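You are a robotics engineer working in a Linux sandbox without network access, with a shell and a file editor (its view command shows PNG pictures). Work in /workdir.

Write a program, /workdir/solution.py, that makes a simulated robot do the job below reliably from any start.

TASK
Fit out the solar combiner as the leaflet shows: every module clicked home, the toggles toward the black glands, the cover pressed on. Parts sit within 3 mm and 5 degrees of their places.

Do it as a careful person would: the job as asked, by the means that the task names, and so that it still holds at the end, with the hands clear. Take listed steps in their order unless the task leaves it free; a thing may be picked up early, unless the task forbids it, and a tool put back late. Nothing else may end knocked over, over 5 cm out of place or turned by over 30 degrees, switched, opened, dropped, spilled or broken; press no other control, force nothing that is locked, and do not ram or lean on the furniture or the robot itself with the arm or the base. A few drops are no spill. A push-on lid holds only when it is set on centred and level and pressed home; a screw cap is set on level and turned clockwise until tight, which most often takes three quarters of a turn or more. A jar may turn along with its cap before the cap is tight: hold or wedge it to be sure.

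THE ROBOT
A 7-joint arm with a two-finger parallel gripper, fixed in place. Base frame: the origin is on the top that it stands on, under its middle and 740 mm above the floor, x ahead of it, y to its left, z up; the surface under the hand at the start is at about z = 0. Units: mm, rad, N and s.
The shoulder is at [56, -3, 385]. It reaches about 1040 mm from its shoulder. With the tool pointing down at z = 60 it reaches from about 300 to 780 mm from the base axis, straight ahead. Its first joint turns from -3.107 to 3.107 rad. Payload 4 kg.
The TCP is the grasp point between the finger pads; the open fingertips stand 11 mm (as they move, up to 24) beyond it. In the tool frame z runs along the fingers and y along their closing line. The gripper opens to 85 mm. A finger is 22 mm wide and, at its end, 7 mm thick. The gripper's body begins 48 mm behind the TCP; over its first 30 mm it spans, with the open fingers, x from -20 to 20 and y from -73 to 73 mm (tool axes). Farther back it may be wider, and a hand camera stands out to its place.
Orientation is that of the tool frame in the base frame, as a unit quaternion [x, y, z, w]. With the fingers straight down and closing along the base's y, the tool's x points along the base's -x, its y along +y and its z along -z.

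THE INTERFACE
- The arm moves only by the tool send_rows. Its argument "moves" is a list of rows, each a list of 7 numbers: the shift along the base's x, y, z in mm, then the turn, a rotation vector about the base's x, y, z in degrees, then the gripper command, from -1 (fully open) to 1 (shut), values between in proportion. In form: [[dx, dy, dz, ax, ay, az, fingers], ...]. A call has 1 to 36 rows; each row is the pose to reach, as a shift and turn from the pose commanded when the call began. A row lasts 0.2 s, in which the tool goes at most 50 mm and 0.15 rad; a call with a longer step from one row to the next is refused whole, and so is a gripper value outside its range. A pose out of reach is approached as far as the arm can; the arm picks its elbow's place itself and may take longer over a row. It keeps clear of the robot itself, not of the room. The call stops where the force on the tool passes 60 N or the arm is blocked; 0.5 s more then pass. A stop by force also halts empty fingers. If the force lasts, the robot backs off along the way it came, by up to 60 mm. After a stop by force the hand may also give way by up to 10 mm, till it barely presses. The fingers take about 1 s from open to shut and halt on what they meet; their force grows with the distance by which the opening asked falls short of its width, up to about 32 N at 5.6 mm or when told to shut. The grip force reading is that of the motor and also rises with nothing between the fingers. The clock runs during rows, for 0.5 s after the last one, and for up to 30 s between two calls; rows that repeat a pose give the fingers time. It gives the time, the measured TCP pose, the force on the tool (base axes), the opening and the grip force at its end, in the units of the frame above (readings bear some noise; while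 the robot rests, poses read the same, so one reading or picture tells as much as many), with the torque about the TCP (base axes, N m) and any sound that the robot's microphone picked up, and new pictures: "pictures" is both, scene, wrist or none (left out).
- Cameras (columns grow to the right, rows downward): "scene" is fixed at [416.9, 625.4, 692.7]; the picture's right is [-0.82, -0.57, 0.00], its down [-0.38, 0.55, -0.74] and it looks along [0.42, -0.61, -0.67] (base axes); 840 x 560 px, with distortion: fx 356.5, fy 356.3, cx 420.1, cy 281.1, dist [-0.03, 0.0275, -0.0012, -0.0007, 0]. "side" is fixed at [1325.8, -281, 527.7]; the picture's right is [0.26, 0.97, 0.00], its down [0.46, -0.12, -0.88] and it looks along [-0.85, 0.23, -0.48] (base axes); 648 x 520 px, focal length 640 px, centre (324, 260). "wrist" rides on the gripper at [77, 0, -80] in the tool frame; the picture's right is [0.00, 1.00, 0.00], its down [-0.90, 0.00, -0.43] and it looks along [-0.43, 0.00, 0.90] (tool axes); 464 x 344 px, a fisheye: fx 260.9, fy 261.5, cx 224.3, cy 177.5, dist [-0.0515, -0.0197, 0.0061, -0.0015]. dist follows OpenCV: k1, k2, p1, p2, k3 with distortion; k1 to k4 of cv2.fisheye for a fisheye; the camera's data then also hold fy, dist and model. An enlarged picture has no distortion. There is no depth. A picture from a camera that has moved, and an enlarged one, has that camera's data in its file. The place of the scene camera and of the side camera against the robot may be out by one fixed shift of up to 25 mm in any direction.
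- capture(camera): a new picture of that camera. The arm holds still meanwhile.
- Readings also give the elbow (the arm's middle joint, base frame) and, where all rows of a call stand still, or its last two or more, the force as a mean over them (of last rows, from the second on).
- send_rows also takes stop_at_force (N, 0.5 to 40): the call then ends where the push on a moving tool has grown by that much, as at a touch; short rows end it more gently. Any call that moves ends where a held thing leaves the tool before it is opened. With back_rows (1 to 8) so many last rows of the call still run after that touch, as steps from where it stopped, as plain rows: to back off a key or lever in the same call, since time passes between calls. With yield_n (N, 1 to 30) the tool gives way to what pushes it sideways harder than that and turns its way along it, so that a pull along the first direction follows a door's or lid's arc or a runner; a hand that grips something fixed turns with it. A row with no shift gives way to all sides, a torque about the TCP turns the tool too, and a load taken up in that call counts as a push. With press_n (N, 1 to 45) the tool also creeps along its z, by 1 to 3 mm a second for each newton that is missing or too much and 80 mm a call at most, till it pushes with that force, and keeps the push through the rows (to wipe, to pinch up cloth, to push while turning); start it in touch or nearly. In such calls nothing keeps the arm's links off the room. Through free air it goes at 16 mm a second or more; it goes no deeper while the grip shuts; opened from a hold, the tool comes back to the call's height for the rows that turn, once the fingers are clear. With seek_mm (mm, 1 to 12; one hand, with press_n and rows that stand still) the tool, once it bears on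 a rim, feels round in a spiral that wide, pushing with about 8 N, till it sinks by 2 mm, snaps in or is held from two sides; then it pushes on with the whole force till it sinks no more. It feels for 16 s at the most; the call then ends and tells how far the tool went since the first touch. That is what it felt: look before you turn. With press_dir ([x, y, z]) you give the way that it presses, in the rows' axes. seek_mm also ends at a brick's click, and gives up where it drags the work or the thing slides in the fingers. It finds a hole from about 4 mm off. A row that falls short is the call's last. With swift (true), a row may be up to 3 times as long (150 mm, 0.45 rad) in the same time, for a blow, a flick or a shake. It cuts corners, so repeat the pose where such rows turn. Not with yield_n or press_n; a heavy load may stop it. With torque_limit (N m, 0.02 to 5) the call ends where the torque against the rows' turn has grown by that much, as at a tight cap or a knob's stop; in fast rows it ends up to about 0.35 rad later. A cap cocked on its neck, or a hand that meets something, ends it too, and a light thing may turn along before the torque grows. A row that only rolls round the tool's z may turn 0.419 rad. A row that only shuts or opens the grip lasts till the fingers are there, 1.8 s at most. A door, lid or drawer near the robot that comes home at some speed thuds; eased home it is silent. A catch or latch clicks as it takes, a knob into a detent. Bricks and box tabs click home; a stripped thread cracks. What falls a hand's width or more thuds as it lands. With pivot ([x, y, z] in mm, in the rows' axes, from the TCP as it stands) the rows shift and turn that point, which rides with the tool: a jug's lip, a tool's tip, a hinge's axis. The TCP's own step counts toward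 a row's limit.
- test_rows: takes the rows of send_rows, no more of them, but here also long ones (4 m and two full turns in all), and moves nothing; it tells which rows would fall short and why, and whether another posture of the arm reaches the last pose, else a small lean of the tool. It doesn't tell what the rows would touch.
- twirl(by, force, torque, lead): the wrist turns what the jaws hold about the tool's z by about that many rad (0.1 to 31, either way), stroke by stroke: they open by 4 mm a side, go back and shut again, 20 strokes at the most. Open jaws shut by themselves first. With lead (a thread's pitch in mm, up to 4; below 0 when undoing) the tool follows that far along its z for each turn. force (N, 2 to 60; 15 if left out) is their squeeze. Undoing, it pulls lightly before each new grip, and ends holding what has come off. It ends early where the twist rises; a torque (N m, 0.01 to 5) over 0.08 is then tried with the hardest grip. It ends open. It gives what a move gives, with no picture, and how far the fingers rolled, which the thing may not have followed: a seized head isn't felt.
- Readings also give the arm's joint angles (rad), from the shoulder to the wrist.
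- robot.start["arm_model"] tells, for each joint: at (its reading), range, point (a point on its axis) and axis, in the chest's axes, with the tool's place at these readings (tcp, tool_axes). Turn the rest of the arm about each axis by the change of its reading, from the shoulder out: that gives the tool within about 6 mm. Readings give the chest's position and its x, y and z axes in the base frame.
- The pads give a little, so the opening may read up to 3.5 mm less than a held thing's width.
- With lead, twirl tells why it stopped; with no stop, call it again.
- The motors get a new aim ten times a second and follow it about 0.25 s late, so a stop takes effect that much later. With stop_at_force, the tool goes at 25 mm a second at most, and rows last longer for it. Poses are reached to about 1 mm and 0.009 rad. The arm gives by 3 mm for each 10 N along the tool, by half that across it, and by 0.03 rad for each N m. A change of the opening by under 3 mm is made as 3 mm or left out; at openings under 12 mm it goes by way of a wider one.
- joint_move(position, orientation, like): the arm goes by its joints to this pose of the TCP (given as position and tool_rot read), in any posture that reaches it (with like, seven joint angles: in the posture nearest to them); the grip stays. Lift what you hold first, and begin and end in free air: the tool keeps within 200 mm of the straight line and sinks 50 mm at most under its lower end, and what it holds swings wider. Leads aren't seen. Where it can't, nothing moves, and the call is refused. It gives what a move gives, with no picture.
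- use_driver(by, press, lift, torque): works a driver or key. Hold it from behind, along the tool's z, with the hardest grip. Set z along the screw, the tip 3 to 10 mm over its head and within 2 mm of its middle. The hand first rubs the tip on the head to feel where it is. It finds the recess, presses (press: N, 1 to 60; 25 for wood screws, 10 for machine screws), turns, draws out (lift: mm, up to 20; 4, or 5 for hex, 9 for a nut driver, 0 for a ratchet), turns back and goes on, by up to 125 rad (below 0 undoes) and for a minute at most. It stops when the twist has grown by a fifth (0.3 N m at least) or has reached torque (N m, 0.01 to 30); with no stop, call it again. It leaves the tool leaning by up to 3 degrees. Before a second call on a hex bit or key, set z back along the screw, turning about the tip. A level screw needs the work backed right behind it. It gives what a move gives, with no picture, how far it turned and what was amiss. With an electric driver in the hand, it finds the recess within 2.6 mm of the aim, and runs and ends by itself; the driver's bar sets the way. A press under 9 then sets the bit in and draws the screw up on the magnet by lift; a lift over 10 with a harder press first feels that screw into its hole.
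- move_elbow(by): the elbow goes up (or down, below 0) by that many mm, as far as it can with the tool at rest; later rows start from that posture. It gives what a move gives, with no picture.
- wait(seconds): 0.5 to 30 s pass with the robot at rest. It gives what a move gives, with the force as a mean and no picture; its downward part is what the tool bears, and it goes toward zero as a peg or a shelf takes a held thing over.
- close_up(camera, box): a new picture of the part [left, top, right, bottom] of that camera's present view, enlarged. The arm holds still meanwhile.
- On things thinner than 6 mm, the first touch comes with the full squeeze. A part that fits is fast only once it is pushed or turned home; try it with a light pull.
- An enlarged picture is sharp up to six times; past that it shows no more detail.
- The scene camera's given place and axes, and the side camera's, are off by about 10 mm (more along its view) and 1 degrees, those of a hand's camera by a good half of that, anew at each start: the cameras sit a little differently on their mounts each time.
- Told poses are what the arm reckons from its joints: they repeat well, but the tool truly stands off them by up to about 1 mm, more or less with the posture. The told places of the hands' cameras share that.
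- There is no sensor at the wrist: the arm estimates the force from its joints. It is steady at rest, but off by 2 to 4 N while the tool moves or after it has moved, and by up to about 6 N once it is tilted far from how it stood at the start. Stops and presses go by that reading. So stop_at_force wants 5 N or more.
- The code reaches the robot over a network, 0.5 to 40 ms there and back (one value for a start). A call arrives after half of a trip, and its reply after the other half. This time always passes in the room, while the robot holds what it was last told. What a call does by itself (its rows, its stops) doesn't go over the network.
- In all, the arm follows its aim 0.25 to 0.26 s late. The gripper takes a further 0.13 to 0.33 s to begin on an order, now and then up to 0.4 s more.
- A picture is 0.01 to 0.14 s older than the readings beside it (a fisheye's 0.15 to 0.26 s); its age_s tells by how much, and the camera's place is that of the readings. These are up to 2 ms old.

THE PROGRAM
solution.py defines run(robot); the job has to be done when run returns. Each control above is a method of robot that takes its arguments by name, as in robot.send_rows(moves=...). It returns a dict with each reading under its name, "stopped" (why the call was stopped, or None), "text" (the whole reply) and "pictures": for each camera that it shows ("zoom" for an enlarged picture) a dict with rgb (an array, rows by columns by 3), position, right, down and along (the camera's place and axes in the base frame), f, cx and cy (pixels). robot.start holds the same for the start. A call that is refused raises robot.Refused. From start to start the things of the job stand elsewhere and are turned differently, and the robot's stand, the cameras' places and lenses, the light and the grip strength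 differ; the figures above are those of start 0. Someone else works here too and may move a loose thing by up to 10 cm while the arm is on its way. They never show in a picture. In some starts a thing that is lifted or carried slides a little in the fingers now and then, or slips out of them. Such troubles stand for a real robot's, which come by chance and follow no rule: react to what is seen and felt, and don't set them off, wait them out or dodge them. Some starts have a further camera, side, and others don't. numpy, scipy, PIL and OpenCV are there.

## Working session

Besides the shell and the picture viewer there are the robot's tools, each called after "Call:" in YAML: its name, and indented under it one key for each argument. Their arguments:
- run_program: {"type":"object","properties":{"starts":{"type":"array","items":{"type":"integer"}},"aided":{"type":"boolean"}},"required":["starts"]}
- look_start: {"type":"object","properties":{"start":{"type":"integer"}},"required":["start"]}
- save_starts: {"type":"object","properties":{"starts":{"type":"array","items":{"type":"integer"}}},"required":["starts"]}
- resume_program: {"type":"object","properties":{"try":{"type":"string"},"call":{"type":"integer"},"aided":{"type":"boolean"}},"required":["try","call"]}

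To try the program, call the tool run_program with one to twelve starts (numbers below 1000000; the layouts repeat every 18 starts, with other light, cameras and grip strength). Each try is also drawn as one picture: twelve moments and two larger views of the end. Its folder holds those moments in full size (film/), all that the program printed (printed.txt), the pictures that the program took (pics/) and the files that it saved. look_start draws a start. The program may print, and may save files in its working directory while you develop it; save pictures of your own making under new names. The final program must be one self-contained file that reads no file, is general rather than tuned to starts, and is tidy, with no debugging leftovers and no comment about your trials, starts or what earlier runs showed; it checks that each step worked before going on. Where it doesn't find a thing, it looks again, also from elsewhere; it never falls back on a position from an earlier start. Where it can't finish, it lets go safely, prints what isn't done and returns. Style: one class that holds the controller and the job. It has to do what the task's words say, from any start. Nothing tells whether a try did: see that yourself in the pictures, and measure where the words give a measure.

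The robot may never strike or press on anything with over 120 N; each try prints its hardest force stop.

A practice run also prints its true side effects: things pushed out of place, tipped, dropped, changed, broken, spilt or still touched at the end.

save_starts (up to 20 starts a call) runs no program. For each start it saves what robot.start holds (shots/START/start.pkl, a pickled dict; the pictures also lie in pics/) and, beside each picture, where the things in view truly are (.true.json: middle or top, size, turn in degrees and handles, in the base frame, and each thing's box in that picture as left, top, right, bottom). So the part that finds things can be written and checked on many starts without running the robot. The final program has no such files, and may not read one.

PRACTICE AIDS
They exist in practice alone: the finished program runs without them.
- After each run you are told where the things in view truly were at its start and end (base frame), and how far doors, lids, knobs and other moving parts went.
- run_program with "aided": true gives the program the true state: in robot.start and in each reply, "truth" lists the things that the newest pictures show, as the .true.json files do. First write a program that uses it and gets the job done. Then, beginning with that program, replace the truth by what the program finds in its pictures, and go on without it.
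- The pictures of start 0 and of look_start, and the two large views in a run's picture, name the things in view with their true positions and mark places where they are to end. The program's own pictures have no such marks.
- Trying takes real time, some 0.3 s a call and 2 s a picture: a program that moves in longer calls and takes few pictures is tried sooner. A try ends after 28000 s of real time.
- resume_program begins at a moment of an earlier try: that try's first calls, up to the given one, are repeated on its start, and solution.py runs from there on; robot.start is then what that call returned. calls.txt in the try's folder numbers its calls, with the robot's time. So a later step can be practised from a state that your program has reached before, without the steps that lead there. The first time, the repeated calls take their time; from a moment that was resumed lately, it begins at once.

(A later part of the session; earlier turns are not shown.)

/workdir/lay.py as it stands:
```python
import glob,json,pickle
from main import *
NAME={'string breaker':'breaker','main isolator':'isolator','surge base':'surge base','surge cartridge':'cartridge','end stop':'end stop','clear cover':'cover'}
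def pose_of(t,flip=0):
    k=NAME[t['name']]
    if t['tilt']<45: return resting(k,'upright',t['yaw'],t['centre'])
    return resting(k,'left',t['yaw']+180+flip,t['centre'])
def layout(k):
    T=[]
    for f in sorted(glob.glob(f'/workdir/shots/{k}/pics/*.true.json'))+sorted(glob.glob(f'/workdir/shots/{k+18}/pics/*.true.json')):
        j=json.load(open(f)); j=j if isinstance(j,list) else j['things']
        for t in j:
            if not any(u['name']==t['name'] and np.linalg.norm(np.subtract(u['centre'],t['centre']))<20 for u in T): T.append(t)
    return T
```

```bash
cd /workdir && cat src/p3.py src/p4.py
```

```text
# ---------------------------------------------------------------- grips

CARRY_HEIGHT = 100.0
STANDOFF = 45.0
LIFT = 50.0
TABLE = placed(blocks((-2000, 2000, -2000, 2000, -100, 0)), np.eye(4))
TURNS_LEFT = {'upright': 0, 'left': 1, 'right': 1, 'front': 1, 'back': 1, 'over': 2}
ONE_WAY_ROUND = ('breaker', 'isolator')

# The grip in which a part is pushed home: where the fingertips end, and the width between them.
FITTING_GRIPS = {'breaker': ((3.5, 0, 47), 45), 'isolator': ((0, 0, 47), 45), 'surge base': ((0, 0, 24), 80),
                 'cartridge': ((3.5, 0, 24.5), 45), 'end stop': ((7.5, 0, 25.7), 45), 'cover': ((0, 0, 65), 14)}

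# Other places to grip a part: the axis of closing, the middle, the width and the lowest z for the fingers.
ZONES = {
    'breaker': [(1, (0, 0, 55), 45, 44), (0, (0, 0, 42), 17.6, -99), (1, (0, 0, 26), 80, -99),
                (2, (0, 36, 22), 44, -99), (2, (0, -36, 22), 44, -99)],
    'isolator': [(1, (0, 0, 55), 45, 44), (0, (0, 0, 42), 35.6, -99), (1, (0, 0, 26), 80, -99),
                 (2, (0, 36, 22), 44, -99), (2, (0, -36, 22), 44, -99)],
    'surge base': [(1, (0, 0, 24), 80, -99), (0, (0, 0, 15), 35.6, -99), (2, (0, 31, 22), 44, -99),
                   (2, (0, -31, 22), 44, -99)],
    'cartridge': [(1, (0, 0, 23), 45, -99), (0, (0, 0, 23), 17.7, -99), (2, (0, 0, 21), 42, -99)],
    'end stop': [(1, (0, 0, 20), 45, -99), (0, (0, 0, 20), 9, -99), (2, (0, 0, 19), 28, -99)],
    'cover': [(1, (0, 0, 72), 14, 63), (0, (0, 0, 72), 50, 63)],
}


def grip_at(tips, along, closing, width):
    """A grip as the tool's pose in the part's frame and the width between the fingers."""
    axes = np.c_[np.cross(closing, along), closing, along]
    return SimpleNamespace(pose=frame(axes, tips - along * fingertip(width)), width=width)


def fitting_grips(kind):
    tips, width = FITTING_GRIPS[kind]
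    return [grip_at(np.array(tips), -UP, np.array([0, side, 0]), width) for side in (-1, 1)]


def alike(kind, pose):
    """The poses in which a part looks and fits the same."""
    return [pose] if kind in ONE_WAY_ROUND else [pose, pose @ turn(z=180)]


@lru_cache(maxsize=None)
def carrying_grips(kind, rest, new_rest):
    """Grips for taking a part off the table in one rest and putting it back in another, best first."""
    ups = [np.rint(RESTS[name][2, :3]) for name in (rest, new_rest)]
    body, found = placed(BLOCKS[kind], np.eye(4)), []
    for rank, (axis, centre, width, floor) in enumerate(ZONES[kind]):
        closing = np.eye(3)[axis]
        if any(up[axis] for up in ups):
            continue
        for angle in np.arange(-65, 66, 5):
            along = turn(*(closing * angle))[:3, :3] @ -ups[0]
            tilt = max(np.degrees(np.arccos(min(-along @ up, 1))) for up in ups)
            if tilt > 65.5:
                continue
            across = 11 * np.cross(closing, along)
            for depth in (9, 1, -7):
                tips = centre + depth * along
                for up, level in [(UP, floor + 0.7)] + [(up, (corners(BLOCKS[kind]) @ up).min()) for up in ups]:
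                    tips = tips + up * max(0, level + 1.5 + abs(across @ up) - tips @ up)
                grips = [grip_at(tips, along, side * closing, width) for side in (-1, 1)]
                if clearance(placed(fingers(width + 1, width + 5), grips[0].pose), body) > 0:
                    found += [(tilt + 20 * rank, grip) for grip in grips]
                    break
    return [grip for _, grip in sorted(found, key=lambda item: item[0])]


def forearm(q):
    return placed(blocks((-48, 48, -55, 55, -45, FOREARM)), links(q)[1])


def raised(pose, rise):
    """A reachable pose that is higher by the rise, if need be nearer or farther; or None."""
    outward = unit((pose[:3, 3] - SHOULDER) * [1, 1, 0])
    for reach in (0, -25, 25, -50, 50, -90, 90):
        higher = shift(*(outward * reach + UP * rise)) @ pose
        if posture(higher) is not None:
            return higher
    return None


def access(kind, pose, grip, obstacles, margin):
    """How the hand gets at a part in a grip and away again: its opening and a pose above it; or None."""
    tool = pose @ grip.pose
    q = posture(tool)
    above = None if q is None else raised(tool, CARRY_HEIGHT + 10)
    if above is None or clearance(placed(fingers(grip.width, grip.width), tool), TABLE) < 0:
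        return None
    standoff, lifted = tool @ shift(z=-STANDOFF), shift(z=LIFT) @ tool
    way = [tool, (tool + standoff) / 2, standoff, (standoff + above) / 2, lifted, (lifted + above) / 2]
    for stop in way + [above]:
        there = posture(stop)
        if there is None or abs(there - q).max() > 1.0:
            return None
        if clearance(np.r_[placed(HAND_BODY, stop), forearm(there)], np.r_[obstacles, TABLE]) < margin + 4:
            return None
    if clearance(placed(BLOCKS[kind], way[-1] @ inv(grip.pose)), obstacles) < 0:
        return None
    for spare in (24, 14, 8):
        opening = min(grip.width + spare, FULLY_OPEN)
        if all(clearance(placed(fingers(grip.width, opening), stop), obstacles) >= margin for stop in way):
            return SimpleNamespace(opening=opening, above=above)
    return None


def fitting_grip(kind, pose, seat, obstacles, margin):
    """A part's pose and a grip in which it can go from there straight to its seat; or None."""
    options = []
    for taken, grip in itertools.product(alike(kind, pose), fitting_grips(kind)):
        ends = [posture(place @ grip.pose) for place in (taken, seat, shift(z=CARRY_HEIGHT) @ seat)]
        if all(q is not None for q in ends) and abs(ends[1] - ends[2]).max() < 1.0:
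            options.append((abs(ends[0] - ends[1]).max(), taken, grip))
    for _, taken, grip in sorted(options, key=lambda option: option[0]):
        if access(kind, taken, grip, obstacles, margin):
            return taken, grip
    return None


def better_rests(rest):
    return [name for name in RESTS if TURNS_LEFT[name] == TURNS_LEFT[rest] - 1]


def workable(kind, pose, seat, obstacles):
    """Whether a part at this pose could be taken a step further with room to spare."""
    rest = rest_of(pose)
    if rest == 'upright':
        return fitting_grip(kind, pose, seat, obstacles, 8) is not None
    return any(access(kind, pose, grip, obstacles, 8)
               for new_rest in better_rests(rest) for grip in carrying_grips(kind, rest, new_rest)[:4])


def staging(kind, grip, rest, spots, seat, obstacles, q):
    """A pose at a free spot to put a gripped part in, with the arm's posture near q; or None."""
    for spot in spots:
        stages = [resting(kind, rest, yaw, spot) for yaw in range(0, 360, 30)]
        stages = [(stage, posture(stage @ grip.pose)) for stage in stages]
        for stage, _ in sorted((s for s in stages if s[1] is not None), key=lambda s: abs(s[1] - q).sum()):
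            if (clearance(placed(BLOCKS[kind], stage), obstacles) > 15 and access(kind, stage, grip, obstacles, 8)
                    and workable(kind, stage, seat, obstacles)):
                return stage
    return None


def compliance(q):
    """How far the tool gives under a force, in mm for each N, in a posture."""
    tip = links(q)[2][:3, 3]
    levers = np.array([links(q + 1e-3 * step)[2][:3, 3] - tip for step in np.eye(7)])
    return 0.83 * levers.T @ levers + 0.28 * np.eye(3)

# ---------------------------------------------------------------- the job

SEATS = [*[('breaker', shift(x, 0, 7.3)) for x in (-67, -49, -31, -13)], ('isolator', shift(14, 0, 7.3)),
         ('surge base', shift(50, 0, 7.3)), ('cartridge', shift(41, 0, 29.4)), ('cartridge', shift(59, 0, 29.4)),
         ('end stop', shift(72.5, 0, 7.3)), ('cover', shift(0, 0, 25.2))]
SQUEEZE = 9.0
SEARCH_GRIDS = (((-320, -130), (-320, 120), (-100, 120), (-100, -130), (120, -130), (120, 120), (320, 120), (320, -130)),
                ((450, -150), (450, 150), (220, 200), (220, 0), (220, -220), (0, -220), (0, 200), (-220, 200),
                 (-220, 0), (-220, -220), (-470, -150), (-470, 150)))
CALIBRATION_VIEWS = ((-150, 5, 270, 0), (-90, -10, 270, 100), (-70, -32, 290, 0), (-10, -5, 290, -120),
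                     (0, 15, 270, 0), (10, -5, 290, 120), (70, -32, 290, 0), (90, -10, 270, -100), (150, 5, 270, 0))


class Trouble(Exception):
    """A step went wrong; it may be tried again after a new look."""


class Fitter:
    """Drives the arm and fits out the box."""

    def __init__(self, robot):
        self.robot = robot
        self.reading = robot.start
        self.aim = self.tool
        self.width = FULLY_OPEN
        self.lens = robot.start['pictures']['wrist']
        self.camera = inv(self.tool) @ make_view(self.lens).pose
        self.mount = np.eye(4)
        self.box = self.area = None
        self.leaflet, self.loose, self.seated, self.hints = [], [], [], []
        self.held = self.grip = self.origin = None
        self.fixed = np.r_[placed(STAND, np.eye(4)), placed(
            blocks((-50, 50, -50, 50, -50, 50)), shift(*robot.start['pictures']['scene']['position']))]

    # ------------------------------------------------------------ moving

    @property
    def tool(self):
        return frame(Rotation.from_quat(self.reading['tool_rot']).as_matrix(), self.reading['position'])

    @property
    def joints(self):
        return np.array(self.reading['joint angles'])

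    def move(self, goal, step=30.0, hold=1, **options):
        """Goes straight to a pose; tells whether it got there without a stop."""
        change = np.r_[goal[:3, 3] - self.aim[:3, 3], rotvec(goal[:3, :3] @ self.aim[:3, :3].T)]
        count = int(np.ceil(max(np.linalg.norm(change[:3]) / step, np.linalg.norm(change[3:]) / 5, 1)))
        rows = [[*(change * min(k / count, 1)).tolist(), 1 - 2 * self.width / FULLY_OPEN]
                for k in range(1, min(count + hold, 36) + 1)]
        self.reading = self.robot.send_rows(moves=rows, **options)
        arrived = count <= 36 and not self.reading['stopped'] and 'short' not in self.reading['text']
        self.aim = goal if arrived else self.tool
        return arrived

    def creep(self, goal, force=12.0):
        """Goes slowly to a pose where nothing should be in the way."""
        if not self.move(goal, stop_at_force=force):
            raise Trouble(f"the hand did not get through ({self.reading['stopped']})")

    def set_fingers(self, width):
        self.width = float(np.clip(width, 0, FULLY_OPEN))
        self.move(self.aim, hold=0)

    def travel_room(self, q, tool=None):
        """The gap round the arm and its load in a posture, when all that is on the table counts as tall."""
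        tool = links(q)[2] if tool is None else tool
        moving = np.r_[forearm(q), placed(np.r_[HAND_BODY, fingers(0, FULLY_OPEN)], tool)]
        if self.held:
            moving = np.r_[moving, placed(BLOCKS[self.held.kind], tool @ self.held.pose)]
        table = placed(blocks((-2000, 2000, -2000, 2000, -100, CARRY_HEIGHT - 20)), np.eye(4))
        return clearance(moving, np.r_[self.fixed, table])

    def route(self, goal):
        """Poses to pass by joint moves so that the arm keeps clear, ending at the goal; or None."""
        start = self.joints
        rises = sorted(itertools.product((0, 50, 130, 240), repeat=2), key=lambda r: sum(r) + 60 * np.count_nonzero(r))
        margin = min(18, self.travel_room(start) - 4, self.travel_room(posture(goal)) - 4)
        for first, second in rises:
            way = [raised(pose, rise) for pose, rise in ((self.aim, first), (goal, second)) if rise] + [goal]
            if any(pose is None for pose in way):
                continue
            stops, q = [], start
            for pose in way:
                end = posture(pose)
                path = np.linspace(q, end, 3 + int(abs(end - q).max() / 0.15))
                if any(self.travel_room(between) < margin for between in path[1:-1]):
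                    break
                stops += self.split(q, end) + [(pose, end)]
                q = end
            else:
                return stops
        return None

    def split(self, start, end):
        """Stops on a joint move that keep each leg close to a straight line."""
        path = np.array([links(q)[2][:3, 3] for q in np.linspace(start, end, 9)])
        bow = np.linalg.norm(path - np.linspace(path[0], path[-1], 9), axis=1).max()
        if bow < 150 and path[:, 2].min() > min(path[0, 2], path[-1, 2]) - 35:
            return []
        half = (start + end) / 2
        return self.split(start, half) + [(links(half)[2], half)] + self.split(half, end)

    def leg(self, pose, q, halvings=3):
        """One joint move, or two shorter ones where the robot finds no way."""
        try:
            self.reading = self.robot.joint_move(position=pose[:3, 3].tolist(), like=q.tolist(),
                                                 orientation=Rotation.from_matrix(pose[:3, :3]).as_quat().tolist())
        except self.robot.Refused as refusal:
            if not halvings:
                raise Trouble(f'a move was refused ({refusal})') from None
            half = (self.joints + q) / 2
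            self.leg(links(half)[2], half, halvings - 1)
            return self.leg(pose, q, halvings - 1)
        if self.reading['stopped'] or np.linalg.norm(self.tool[:3, 3] - pose[:3, 3]) > 8:
            self.aim = self.tool
            raise Trouble(f"a move was stopped ({self.reading['stopped']})")
        self.aim = pose

    def travel(self, goal):
        """Goes through free air to a pose above all that is on the table."""
        stops = None if posture(goal) is None else self.route(goal)
        if stops is None:
            raise Trouble('no free way for the arm')
        for pose, q in stops:
            self.leg(pose, q)

    # ------------------------------------------------------------ looking

    def picture(self, point, radius):
        """An enlarged wrist picture round a point, with the hand and the stand as its screens."""
        self.reading = self.robot.wait(seconds=0.5)
        local = apply(inv(self.tool @ self.camera @ self.mount), point)
        angle = np.arctan2(np.hypot(*local[:2]), local[2])
        centre = np.array([self.lens['cx'], self.lens['cy']]) + self.lens['f'] * angle * unit(local[:2] + 1e-9)
        half = self.lens['f'] * np.arctan2(radius, np.linalg.norm(local))
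        size = self.lens['rgb'].shape[1::-1]
        centre = np.clip(centre, 30, np.array(size) - 30)
        box = np.r_[np.maximum(centre - half, 0), np.minimum(centre + half, size)].astype(int).tolist()
        view = make_view(self.robot.close_up(camera='wrist', box=box)['pictures']['zoom'])
        view.pose = view.told @ self.mount
        opening = np.clip(self.reading['opening'], 0, FULLY_OPEN)
        view.screens = [(fingers(opening, opening + 2), self.tool), (STAND, np.eye(4))]
        return view

    def viewpoint(self, point, yaw, tilt, distance):
        """The tool pose from which the camera sees a point in the part of its picture above the fingers."""
        pose = turn(z=yaw) @ turn(y=tilt) @ DOWN
        sight = pose[:3, :3] @ unit(np.array([-0.18, 0, 1]))
        return shift(*(point - distance * sight - apply(pose, self.camera[:3, 3]))) @ pose, sight

    def look(self, point, radius, distance, sight=-UP):
        """Takes a picture of a point, as nearly along the sight as the arm can."""
        now = self.joints
        options = []
        for yaw, tilt, extra in itertools.product(range(0, 360, 20), (-55, -40, -25, -10, 5, 20, 35), (0, 90)):
            pose, line = self.viewpoint(np.array(point, float), yaw, tilt, distance + extra)
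            q = posture(pose)
            if q is not None:
                off = np.arccos(np.clip(line @ sight, -1, 1))
                options.append((6 * off + 0.25 * abs(q - now).max() + 0.01 * (extra + abs(tilt)), q, pose))
        options = (pose for _, q, pose in sorted(options, key=lambda o: o[0]) if self.travel_room(q, pose) >= 20)
        for pose in itertools.islice(options, 4):
            try:
                self.travel(pose)
                return self.picture(point, radius)
            except Trouble:
                continue
        raise Trouble('no place to look from')

    def box_guesses(self):
        """Places where the box may be: as the fixed cameras see it, then all over the table."""
        for camera in ('scene', 'side'):
            if camera in self.robot.start['pictures']:
                height, width = self.robot.start['pictures'][camera]['rgb'].shape[:2]
                view = make_view(self.robot.close_up(camera=camera, box=[0, 0, width, height])['pictures']['zoom'])
                view.screens = [(STAND, np.eye(4))]
                found = match(view, gains(view), 'box', ['upright'], np.array([450, 0, 15.0]), 550, 5,
                              range(0, 360, 6), ring=20)
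                yield found[0][1][:3, 3]
        for angle in (0, 25, -25, 50, -50, 75, -75):
            yield apply(turn(z=angle), [480, 0, 0]) + SHOULDER * [1, 1, 0]

    def find_box(self):
        """Finds the box, and from views all round it also how the wrist camera truly sits."""
        for guess in self.box_guesses():
            try:
                view = self.look(guess + 15 * UP, 200, 460)
            except Trouble:
                continue
            box, support = box_in(view, guess + 15 * UP, 120, range(0, 360, 4))
            if support > 0.45 and abs(right_way_round(view, box)) > 0.3:
                break
        else:
            raise Trouble('the box was not found')
        self.box = box @ turn(z=0 if right_way_round(view, box) > 0 else 180)
        room = self.fixed
        behind = self.look(apply(self.box, [0, 220, 0]), 330, 500, unit(0.4 * self.box[:3, 1] - UP))
        self.find_leaflet(behind, room)
        centre, views, poses = self.box[:3, 3] * [1, 1, 0] + 15 * UP, [], []
        for roll, tilt, distance, aside in CALIBRATION_VIEWS:
            pose = self.viewpoint(centre, heading(centre - SHOULDER) + roll, tilt, distance)[0] @ shift(y=aside)
            if posture(pose) is None or self.travel_room(posture(pose), pose) < 20:
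                continue
            try:
                self.travel(pose)
            except Trouble:
                continue
            view = self.picture(centre, 135)
            seen, support = box_in(view, centre, 35, heading(self.box[:3, 0]) + np.arange(-3, 3.1, 1))
            if support > 0.45:
                views.append(view)
                poses.append(seen)
        if len(views) < 3:
            raise Trouble('too few good views of the box')
        self.mount, self.box = calibrate(views, poses)
        behind.pose = behind.told @ self.mount
        self.find_leaflet(behind, room)

    def find_leaflet(self, view, room):
        """Adds the leaning leaflet and the wall behind it to the room's obstacles."""
        votes = {name: value * (outline(view, BLOCKS['box'], self.box) == 0) for name, value in gains(view).items()}
        _, foot = match(view, votes, 'leaflet foot', ['upright'], apply(self.box, [0, 260, 0]), 200, 5,
                        heading(self.box[:3, 0]) + np.arange(-40, 41, 2))[0]
        tiles = blocks(*[(x, x + 55, -6, 60, z, z + 56) for x in range(-220, 220, 55) for z in range(-6, 330, 56)])
        self.leaflet = [(tiles, foot @ turn(x=-33))]
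        wall = apply(inv(self.box) @ foot, [(-210, 195, 0), (210, 195, 0)])[:, 1].max()
        self.fixed = np.r_[room, placed(blocks((-220, 220, -8, 150, -20, 330)), foot @ turn(x=-33)),
                           placed(blocks((-2000, 2000, wall, wall + 500, 0, 2000)), self.box)]

    def note(self, view):
        """Brings the list of loose parts up to date with a view."""
        before, self.loose = self.loose, scan(view, self.loose, self.standing())
        self.hints += [part.centre for part in before if part not in self.loose]

    def missing(self):
        return Counter(kind for kind, _ in SEATS[len(self.seated):]) - Counter(part.kind for part in self.loose)

    def search(self, everywhere):
        """Looks for the parts that are not known: where they last were, and if need be all over the table."""
        slants = [unit(self.box[:3, :3] @ [x, y, -1]) for x, y in ((0, 0), (0.35, 0.35), (-0.35, 0.35), (0, -0.45))]
        places = [(hint, 170, 340, sight) for sight in slants for hint in self.hints[::-1]]
        if everywhere:
            places += [(apply(self.box, [x, y, 20]), 200, 400, sight)
                       for sight, grid in zip(slants, itertools.cycle(SEARCH_GRIDS)) for x, y in grid]
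        for place in places:
            if not self.missing():
                break
            try:
                self.note(self.look(*place))
            except Trouble:
                continue
        self.hints = []

    def inspect(self, part):
        """Works out anew from close by how a part lies; a cartridge is looked at from all sides for its window."""
        point, sights = part.centre, [-UP]
        if part.kind == 'cartridge' and rest_of(part.pose) != 'upright':
            sights = [unit(apply(turn(z=heading(part.pose[:3, 2]) + yaw), [-1, 0, -1])) for yaw in (25, 205, 115, 295)]
        for sight in sights:
            view = self.look(point, 150 if part.kind == 'cover' else 95, 270, sight)
            self.loose = [other for other in self.loose if np.linalg.norm(other.centre - point) > 12]
            self.note(view)
            found = [other for other in self.loose if np.linalg.norm(other.centre - point) < 25]
            for other in found:
                other.inspected = True
            if found and (found[0].marked or found[0].kind != 'cartridge'):
                return
        self.hints.append(point)
```

```bash
cd /workdir && cat src/p5.py; cat dev1.py; cat lg.sh; cat sv.py dv.py
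```

```text
    # ------------------------------------------------------------ planning

    def standing(self):
        """What stays where it is, as screens."""
        return [(BLOCKS['box'], self.box), *self.leaflet, *map(solid, self.seated)]

    def obstacles(self, *ignored):
        parts = [part for part in self.loose + self.seated if part not in ignored]
        return np.concatenate([self.fixed, placed(BLOCKS['box'], self.box), *map(bulk, parts)])

    def seat_of(self, kind):
        return self.box @ next(seat for name, seat in SEATS[len(self.seated):] if name == kind)

    def free_spots(self, kind, obstacles):
        """Roomy places in easy reach, between things that are known to stand on the table."""
        radius = np.linalg.norm(corners(BLOCKS[kind])[..., :2], axis=2).max()
        rated = []
        for x, y in itertools.product(range(-700, 701, 35), repeat=2):
            reach = np.hypot(x - SHOULDER[0], y)
            if 330 < reach < 690 and cv2.pointPolygonTest(self.area, (x, y), True) > radius - 40:
                room = clearance(placed(blocks((-1, 1, -1, 1, 0, 80)), shift(x, y)), obstacles, radius + 90)
                rated.append((room - 0.15 * abs(reach - 520), (x, y)))
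        spots = []
        for _, spot in sorted(rated, reverse=True):
            if len(spots) < 10 and all(np.hypot(*np.subtract(spot, other)) > 55 for other in spots):
                spots.append(spot)
        return spots

    def plan_fitting(self, part, margin, ignored=()):
        """A grip in which a part can go straight to its seat; or None."""
        found = rest_of(part.pose) == 'upright' and fitting_grip(
            part.kind, part.pose, self.seat_of(part.kind), self.obstacles(part, *ignored), margin)
        if not found:
            return None
        part.pose, grip = found
        return SimpleNamespace(part=part, grip=grip, rest=None)

    def plan_staging(self, part, margin, ignored=()):
        """A grip in which a part can be turned toward upright, or else just moved to a better place; or None."""
        obstacles, rest = self.obstacles(part, *ignored), rest_of(part.pose)
        spots = self.free_spots(part.kind, self.obstacles())
        for new_rest in better_rests(rest) + [rest]:
            for grip in carrying_grips(part.kind, rest, new_rest):
                if access(part.kind, part.pose, grip, obstacles, margin) and staging(
                        part.kind, grip, new_rest, spots, self.seat_of(part.kind), obstacles,
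                        posture(part.pose @ grip.pose)) is not None:
                    return SimpleNamespace(part=part, grip=grip, rest=new_rest)
        return None

    def plan_clearing(self, part, margin):
        """A way to move a neighbour that keeps the hand from a part; or None."""
        near = sorted((other for other in self.loose if other is not part),
                      key=lambda other: clearance(bulk(other), bulk(part), 200))[:3]
        for count in (1, 2, 3):
            for group in itertools.combinations(near, count):
                if self.plan_fitting(part, margin, group) or self.plan_staging(part, margin, group):
                    plan = next(filter(None, (self.plan_staging(other, margin) for other in group)), None)
                    if plan:
                        return plan
        return None

    def plan(self, kind):
        """The next handling that brings a part of this kind nearer to its seat."""
        parts = sorted((part for part in self.loose if part.kind == kind),
                       key=lambda part: (TURNS_LEFT[rest_of(part.pose)], -part.merit))
        for margin, planner, part in itertools.product(
                (3.0, 1.0), (self.plan_fitting, self.plan_staging, self.plan_clearing), parts):
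            plan = planner(part, margin)
            if plan:
                return plan
        for part in parts:
            self.inspect(part)
        raise Trouble(f'no way to take a {kind}' if parts else f'no {kind} was found')

    # ------------------------------------------------------------ handling

    def confirm(self, part, planned, grip, radius):
        """Looks that the part is still where it was and that the way to it is still free."""
        self.note(self.picture(part.centre, radius))
        if part not in self.loose or np.linalg.norm(part.centre - apply(planned, middle(part.kind))) > 6:
            raise Trouble(f'the {part.kind} is not where it was')
        obstacles = self.obstacles(part)
        if clearance(placed(np.r_[HAND_BODY, fingers(grip.width, self.width)], part.pose @ grip.pose), obstacles) < 0:
            raise Trouble(f'something is in the way to the {part.kind}')

    def pick(self, part, grip):
        planned = part.pose
        way = next(filter(None, (access(part.kind, planned, grip, self.obstacles(part), gap) for gap in (3.0, 1.0))))
        self.travel(way.above)
        self.set_fingers(way.opening)
        self.confirm(part, planned, grip, 160)
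        self.creep(part.pose @ grip.pose @ shift(z=-STANDOFF))
        self.confirm(part, planned, grip, 100)
        tool = part.pose @ grip.pose
        self.creep(tool @ shift(z=5 - STANDOFF))
        self.creep(tool)
        self.set_fingers(grip.width - SQUEEZE)
        if not -4.5 < self.reading['opening'] - grip.width < 3.5:
            self.loose.remove(part)
            self.hints.append(part.centre)
            raise Trouble(f'the fingers did not close on the {part.kind} as they should')
        self.loose.remove(part)
        self.held, self.grip, self.origin = Part(part.kind, inv(self.tool) @ part.pose), grip, part.pose
        self.creep(shift(z=LIFT) @ tool, 20)
        self.creep(way.above, 20)
        self.check_hold()

    def holding(self):
        return self.reading['opening'] > self.width + 3.5

    def check_hold(self):
        """Looks how the part sits in the fingers; it may have slid down."""
        kind, expected = self.held.kind, self.tool @ self.held.pose
        view = self.picture(apply(expected, middle(kind)), 150 if kind == 'cover' else 75)
        if not self.holding():
            raise Trouble(f'the {kind} slipped out')
        unmoved = fit(view, kind, expected, (0.7, 0.3, 0.4, 0.2, 0.7, 0.2), axes=self.tool[:3, :3])
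        moved = max((fit(view, kind, shift(z=-slide) @ expected, (3, 0.4, 3, 0.3, 4, 0.3), axes=self.tool[:3, :3])
                     for slide in (0, 7, 14)), key=lambda found: found[1])
        pose, self.held.merit = moved if moved[1] > unmoved[1] + 0.08 else unmoved
        self.held.pose = inv(self.tool) @ pose
        return view

    def put_down(self, rest):
        """Sets the held part on a free spot in that rest, or failing that as it was."""
        kind, obstacles = self.held.kind, self.obstacles()
        grip = SimpleNamespace(pose=inv(self.held.pose), width=self.grip.width)
        spots = self.free_spots(kind, np.r_[obstacles, placed(BLOCKS[kind], self.origin)])
        stages = (staging(kind, grip, name, spots, self.seat_of(kind), obstacles, self.joints)
                  for name in (rest, rest_of(self.origin)))
        stage = next((stage for stage in stages if stage is not None), self.origin)
        way = access(kind, stage, grip, obstacles, 0.0)
        if not way:
            raise Trouble(f'no place for the {kind}')
        self.travel(way.above)
        self.check_hold()
        self.creep(shift(z=LIFT) @ stage @ inv(self.held.pose))
        self.creep(shift(z=20) @ stage @ inv(self.held.pose))
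        self.check_hold()
        self.move(shift(z=-1) @ stage @ inv(self.held.pose), step=3, stop_at_force=6)
        if apply(self.tool, self.held.centre)[2] > apply(stage, middle(kind))[2] + 4:
            raise Trouble(f'the {kind} did not get down to the table')
        self.set_fingers(way.opening)
        part, self.held = Part(kind, stage, GOOD_MATCH, inspected=True), None
        self.loose.append(part)
        self.creep(self.aim @ shift(z=-STANDOFF))
        self.note(self.picture(part.centre, 100))
        self.creep(way.above)

    def press(self, before):
        """Pushes straight down, harder and harder, till there is a click."""
        give, start, extra = compliance(self.joints), self.tool, np.zeros(3)
        for load in (6, 12, 17, 22, 27, 32):
            self.move(shift(*give @ (extra - load * UP)) @ start, hold=2)
            if self.reading.get('heard'):
                break
            extra[:2] += 0.5 * (np.array(self.reading['ft_force']) - before)[:2]

    def is_fast(self):
        """Whether the held part stays down under a light pull."""
        self.move(self.tool)
        start = self.tool
        self.move(shift(*compliance(self.joints) @ (7 * UP)) @ start, hold=2)
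        rise = self.tool[2, 3] - start[2, 3]
        self.move(start)
        return rise < 1.5 and self.holding()

    def push_home(self):
        """Lowers the held part into its seat, from a little beside its neighbour, and presses it in."""
        kind = self.held.kind
        seat = self.seat_of(kind)
        aside, level = (0, 16) if kind == 'cover' else (4, 34 if kind == 'cartridge' else 16)

        def at(x, y, z):
            return seat @ shift(x, y, z) @ inv(self.held.pose)

        self.travel(at(aside, 0, CARRY_HEIGHT))
        self.check_hold()
        self.creep(at(aside, 0, level))
        for x, y in ((0, 0), (-1, 0), (0, 1), (0, -1), (1.2, 0)):
            self.check_hold()
            before = np.array(self.reading['ft_force'])
            self.move(at(aside, y, 8), stop_at_force=6) and self.move(at(x, y, 6), stop_at_force=8) and self.move(
                at(x, y, -4), step=1.5, stop_at_force=6)
            if not self.holding():
                raise Trouble(f'the {kind} slipped out')
            if (inv(seat) @ self.tool @ self.held.pose)[2, 3] < 4.5:
                self.press(before)
                if self.is_fast():
                    break
            self.creep(at(x, y, 8), 20)
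            self.creep(at(aside, 0, level), 20)
        else:
            raise Trouble(f'the {kind} did not click home')
        self.set_fingers(self.grip.width + 12)
        self.seated.append(Part(kind, seat))
        self.held = None
        self.move(shift(z=CARRY_HEIGHT) @ self.aim, stop_at_force=15)

    def recover(self):
        """Gets the hand clear and empty after a step went wrong."""
        self.aim = self.tool
        self.move(self.aim, hold=3)
        if self.held and not self.holding():
            self.hints.append(apply(self.tool, self.held.centre) * [1, 1, 0] + 20 * UP)
            self.held = None
        lowest = apply(self.tool, [0, 0, 24])[2]
        if self.held:
            lowest = apply(self.tool @ self.held.pose, corners(BLOCKS[self.held.kind]))[..., 2].min()
        else:
            self.set_fingers(max(self.width, self.reading['opening'] + 12))
        higher = raised(self.aim, max(CARRY_HEIGHT + 10 - lowest, 0))
        if higher is not None:
            self.move(shift(z=min(higher[2, 3] - self.aim[2, 3], LIFT)) @ self.aim, stop_at_force=20)
            self.move(higher, stop_at_force=20)
        if self.held:
            self.check_hold()
            self.put_down(rest_of(self.tool @ self.held.pose))

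    # ------------------------------------------------------------ the steps

    def step(self, kind):
        """One look or one handling toward fitting a part of this kind."""
        self.search(everywhere=all(part.kind != kind for part in self.loose) and not self.hints)
        plan = self.plan(kind)
        if not plan.part.inspected and (plan.part.merit < 0.8 or not plan.part.marked):
            return self.inspect(plan.part)
        self.pick(plan.part, plan.grip)
        if plan.rest:
            self.put_down(plan.rest)
        else:
            self.push_home()

    def fit_out(self):
        self.move(shift(z=max(0, 390 - self.aim[2, 3])) @ self.aim)
        self.find_box()
        self.search(everywhere=True)
        footprints = [apply(part.pose, corners(BLOCKS[part.kind])) for part in self.loose + [Part('box', self.box)]]
        self.area = cv2.convexHull(np.concatenate(footprints + [corners(STAND)]).reshape(-1, 3)[:, :2].astype(np.float32))
        troubled = False
        for done, (kind, _) in enumerate(SEATS):
            for _ in range(14):
                try:
                    if troubled:
                        self.recover()
                    troubled = False
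                    self.step(kind)
                except Trouble as trouble:
                    print(f'Trouble: {trouble}.')
                    troubled = True
                if len(self.seated) > done:
                    break
            else:
                raise Trouble(f'the {kind} could not be fitted')


def run(robot):
    Fitter(robot).fit_out()
import pickle,time,contextlib,traceback,sys
from lay import *
np.set_printoptions(suppress=True,precision=1,linewidth=170)
def r1(x): return np.round(np.array(x,float),1)
def six(p): return r1(np.r_[p[:3,3],rotvec(p[:3,:3])])
def tag(p): return f'{p.kind[:5]}:{rest_of(p.pose)[:2]}({p.centre[0]:.0f},{p.centre[1]:.0f}){p.merit:.2f}'+'*'*p.marked
class Dev(Fitter):
    verbose=False
    def say(s,*a): print(f'[{s.robot.n} {s.reading["time_s"]:.0f}s]',*a,flush=True)
    def picture(s,point,radius):
        v=super().picture(point,radius); v.rgb=s.robot.last['pictures']['zoom']['rgb']; v.tool=s.tool; v.truth=s.robot.last.get('truth'); v.held=s.held and (s.held.kind,s.held.pose.copy()); v.n=s.robot.n; v.items=[]
        v.seated=[(p.kind,p.pose) for p in s.seated]; v.known=[(p.kind,p.pose,p.merit,p.marked) for p in s.loose]
        s.views.append(v); return v
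    def note(s,v):
        b=list(s.loose); super().note(v); v.items=[(p.kind,p.pose) for p in s.loose]
        g=[tag(p) for p in b if p not in s.loose]; n=[tag(p) for p in s.loose if p not in b]
        if g or n: s.say('  note','-',*g,'+',*n)
        v.maps=None
    def inspect(s,p): s.say('inspect',tag(p)); super().inspect(p)
    def pick(s,p,g): s.say('PICK',tag(p),'w',g.width,'tilt',round(np.degrees(np.arccos(min(1,-(p.pose@g.pose)[2,2]))))); super().pick(p,g)
    def put_down(s,rest): s.say('put_down',rest); super().put_down(rest)
    def push_home(s):
        s.say('push_home'); s.verbose=True; k=s.held.kind
        try: super().push_home(); s.say('SEATED',k)
        finally: s.verbose=False
    def check_hold(s):
        a=s.held.pose; v=super().check_hold(); s.say('  hold',six(inv(a)@s.held.pose),round(s.held.merit,2),'open',s.reading['opening']); v.items=[(s.held.kind,s.tool@s.held.pose)]
        return v
    def move(s,goal,*a,**k):
        ok=super().move(goal,*a,**k); r=s.reading
        p=inv(s.seat_of(s.held.kind))@s.tool@s.held.pose if s.verbose and s.held else None
        if p is not None and (p[2,3]<7 or not ok): s.say('    ~',six(p),'F',r1(r['ft_force']@s.box[:3,:3]),'M',r1(r['moment']@s.box[:3,:3]),(r['stopped'] or '')[:50],r.get('heard') or '')
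        elif not ok or r.get('heard'): s.say('   stop' if not ok else '   heard',(r['stopped'] or r['text'][-150:]*(not ok))[:150],r.get('heard') or '')
        return ok
class Tap:
    def __init__(s,r): s.r=r; s.n=0; s.q=s.p=0
    def __getattr__(s,n):
        f=getattr(s.r,n)
        if n in('start','Refused'): return f
        def g(**k):
            try: s.last=f(**k)
            except s.r.Refused as e:
                print('REFUSED',n,e,{a:np.round(b,2).tolist() for a,b in k.items() if a not in('moves','camera')},'from',s.q,s.p); raise
            s.n+=1
            s.q=s.last.get('joint angles',s.q); s.p=s.last.get('position',s.p)
            if n!='send_rows' and s.last.get('heard'): print('   HEARD',n,s.last['heard'])
            return s.last
        return g
def run(robot):
    t=Tap(robot); d=Dev(t); d.views=[]; t0=time.time(); end='done'
    with open('out.txt','w') as f, contextlib.redirect_stdout(f):
        try: d.fit_out()
        except Exception as e: traceback.print_exc(file=f); end=repr(e)
    for v in d.views: v.image=None; v.maps=None
    pickle.dump(dict(views=d.views,box=d.box,mount=d.mount,leaflet=d.leaflet,fixed=d.fixed,area=d.area),open('log.pkl','wb'))
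    o=open('out.txt').read()
    print(end,'seated',len(d.seated),'picks',o.count('PICK'),'troubles',o.count('Trouble:'),'cpu',round(time.process_time()),'wall',round(time.time()-t0))
#!/bin/sh
# short log of a run
grep -v '    ~' runs/$1/out.txt | grep -v 'hold \[ *-\?0\.[0-9]* *-\?0\.[0-9]* *-\?0\.[0-9]* .*\] 0\.[6-9]' | sed 's/; the commanded pose.*//' | cut -c1-${2:-140}
from dv import *
import sys
L=load(sys.argv[1]); ims=[]; A=sys.argv[2:]; maps='m' in A; A=[a for a in A if a!='m']
def want(n): return any(int(a.split('-')[0])<=n<=int(a.split('-')[-1]) for a in A)
for v in L['views']:
    if want(v.n):
        ims.append(draw(v,v.items,1,v.n))
        if maps: ims.append(mapim(v))
print([v.n for v in L['views'] if want(v.n)])
tile(ims[:12],'v/a.png',min(4,len(ims)))
import pickle,time,glob
from main import *
from vw import tile
np.set_printoptions(precision=2,suppress=True,linewidth=160)
def load(run):
    L=pickle.load(open(glob.glob(f'/workdir/runs/{run}/log.pkl')[0],'rb'))
    for v in L['views']: v.image=cv2.GaussianBlur(v.rgb.astype(np.float32),(0,0),.7)
    return L
def draw(v,items,sc=1,tag='',screens=True):
    im=cv2.resize(v.rgb[...,::-1].copy(),None,fx=sc,fy=sc,interpolation=cv2.INTER_CUBIC)
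    if screens:
        for parts,pose in v.screens:
            m=cv2.resize(outline(v,parts,pose),None,fx=sc,fy=sc); cv2.drawContours(im,cv2.findContours(m,0,1)[0],-1,(255,0,255))
    for kind,pose,*c in items:
        P,H=edges(kind)[:2]; ok=~hidden(P,apply(inv(pose),v.pose[:3,3]),BLOCKS[kind][COLOURS[kind]!='glass'])
        for a,b in zip(project(v,apply(pose,(P-H*.6)[ok])),project(v,apply(pose,(P+H*.6)[ok]))):
            if abs(np.r_[a,b]).max()<3000: cv2.line(im,tuple((((a+.5)*sc-.5)*16).astype(int)),tuple((((b+.5)*sc-.5)*16).astype(int)),c[0] if c else (0,0,255),1,cv2.LINE_AA,4)
    cv2.putText(im,str(tag),(5,20),0,.6,(0,255,255),2)
    return im
def mapim(v):
    m=colour_maps(v); C=dict(table=(90,90,0),white=(255,255,255),dark=(140,0,140),orange=(0,120,255),yellow=(0,255,255),blue=(255,0,0),red=(0,0,255),green=(0,255,0))
    im=np.zeros(v.rgb.shape,np.float32)
    for k,c in C.items(): im=im*(1-m[k][...,None])+m[k][...,None]*np.array(c)
    return im.astype(np.uint8)
```

```bash
cd /workdir && ls runs/020_start1 && ./lg.sh 020_start2 130 | tail -60
```

```text
calls.txt
film
film.png
log.pkl
out.txt
pics
printed.txt
solution.py
[338 620s] put_down left
   HEARD joint_move thud
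Trouble: a move was stopped (the held thing left the tool
[346 639s]   note - + surge:le(264,413)0.71
[346 639s] inspect surge:le(264,413)0.71
[349 642s]   note - + surge:le(265,413)0.74
[349 642s] PICK surge:le(265,413)0.74 w 80 tilt 50
[363 667s] put_down upright
[369 676s]   hold [ 0.6 -0.1 -1.   0.   0.2 -0. ] 0.73 open 80.1
[379 693s] PICK surge:up(560,455)0.87 w 80 tilt 0
[394 727s] push_home
[412 756s] SEATED surge base
[412 756s] inspect cartr:le(400,476)0.93
[415 761s]   note - + cartr:le(399,477)0.88
[419 769s]   note - + cartr:le(401,476)0.94*
[419 769s] PICK cartr:le(401,476)0.94* w 45 tilt 45
[426 788s]   note - cartr:le(400,476)0.85* + cartr:le(400,476)0.93
Trouble: the cartridge is not where it was.
[430 795s] inspect cartr:le(400,476)0.93
[434 804s]   note - + cartr:le(399,477)0.88
[438 812s]   note - + cartr:le(401,476)0.96*
[438 812s] PICK cartr:le(401,476)0.96* w 45 tilt 45
[445 831s]   note - cartr:le(400,476)0.84* + cartr:le(400,476)0.92
Trouble: the cartridge is not where it was.
[449 838s] inspect cartr:le(400,476)0.92
[453 846s]   note - + cartr:le(399,477)0.87
[457 855s]   note - + cartr:le(401,476)0.95*
[457 855s] PICK cartr:le(401,476)0.95* w 45 tilt 45
[464 873s]   note - cartr:le(400,476)0.84* + cartr:le(400,476)0.93
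Trouble: the cartridge is not where it was.
[468 881s] inspect cartr:le(400,476)0.93
[472 889s]   note - + cartr:le(399,477)0.87
[476 898s]   note - + cartr:le(401,476)0.94*
[476 898s] PICK cartr:le(401,476)0.94* w 45 tilt 45
[483 916s]   note - cartr:le(400,476)0.84* + cartr:le(400,476)0.93
Trouble: the cartridge is not where it was.
[487 924s] inspect cartr:le(400,476)0.93
[491 932s]   note - + cartr:le(399,477)0.88
[495 941s]   note - + cartr:le(401,476)0.95*
[495 941s] PICK cartr:le(401,476)0.95* w 45 tilt 45
[502 959s]   note - cartr:le(401,476)0.83* + cartr:le(400,476)0.94
Trouble: the cartridge is not where it was.
[506 967s] inspect cartr:le(400,476)0.94
[510 975s]   note - + cartr:le(399,477)0.87
[514 984s]   note - + cartr:le(401,476)0.94*
[514 984s] PICK cartr:le(401,476)0.94* w 45 tilt 45
[521 1002s]   note - cartr:le(401,476)0.84* + cartr:le(400,476)0.91
Trouble: the cartridge is not where it was.
[525 1010s] inspect cartr:le(400,476)0.91
[529 1018s]   note - + cartr:le(399,477)0.91
[533 1027s]   note - + cartr:le(401,476)0.97*
[533 1027s] PICK cartr:le(401,476)0.97* w 45 tilt 45
[540 1045s]   note - cartr:le(401,476)0.85* + cartr:le(400,476)0.93
Trouble: the cartridge is not where it was.
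Traceback (most recent call last):
  File "/workdir/dev1.py", line 52, in run
    try: d.fit_out()
  File "/workdir/main.py", line 1336, in fit_out
    raise Trouble(f'the {kind} could not be fitted')
main.Trouble: the cartridge could not be fitted
```

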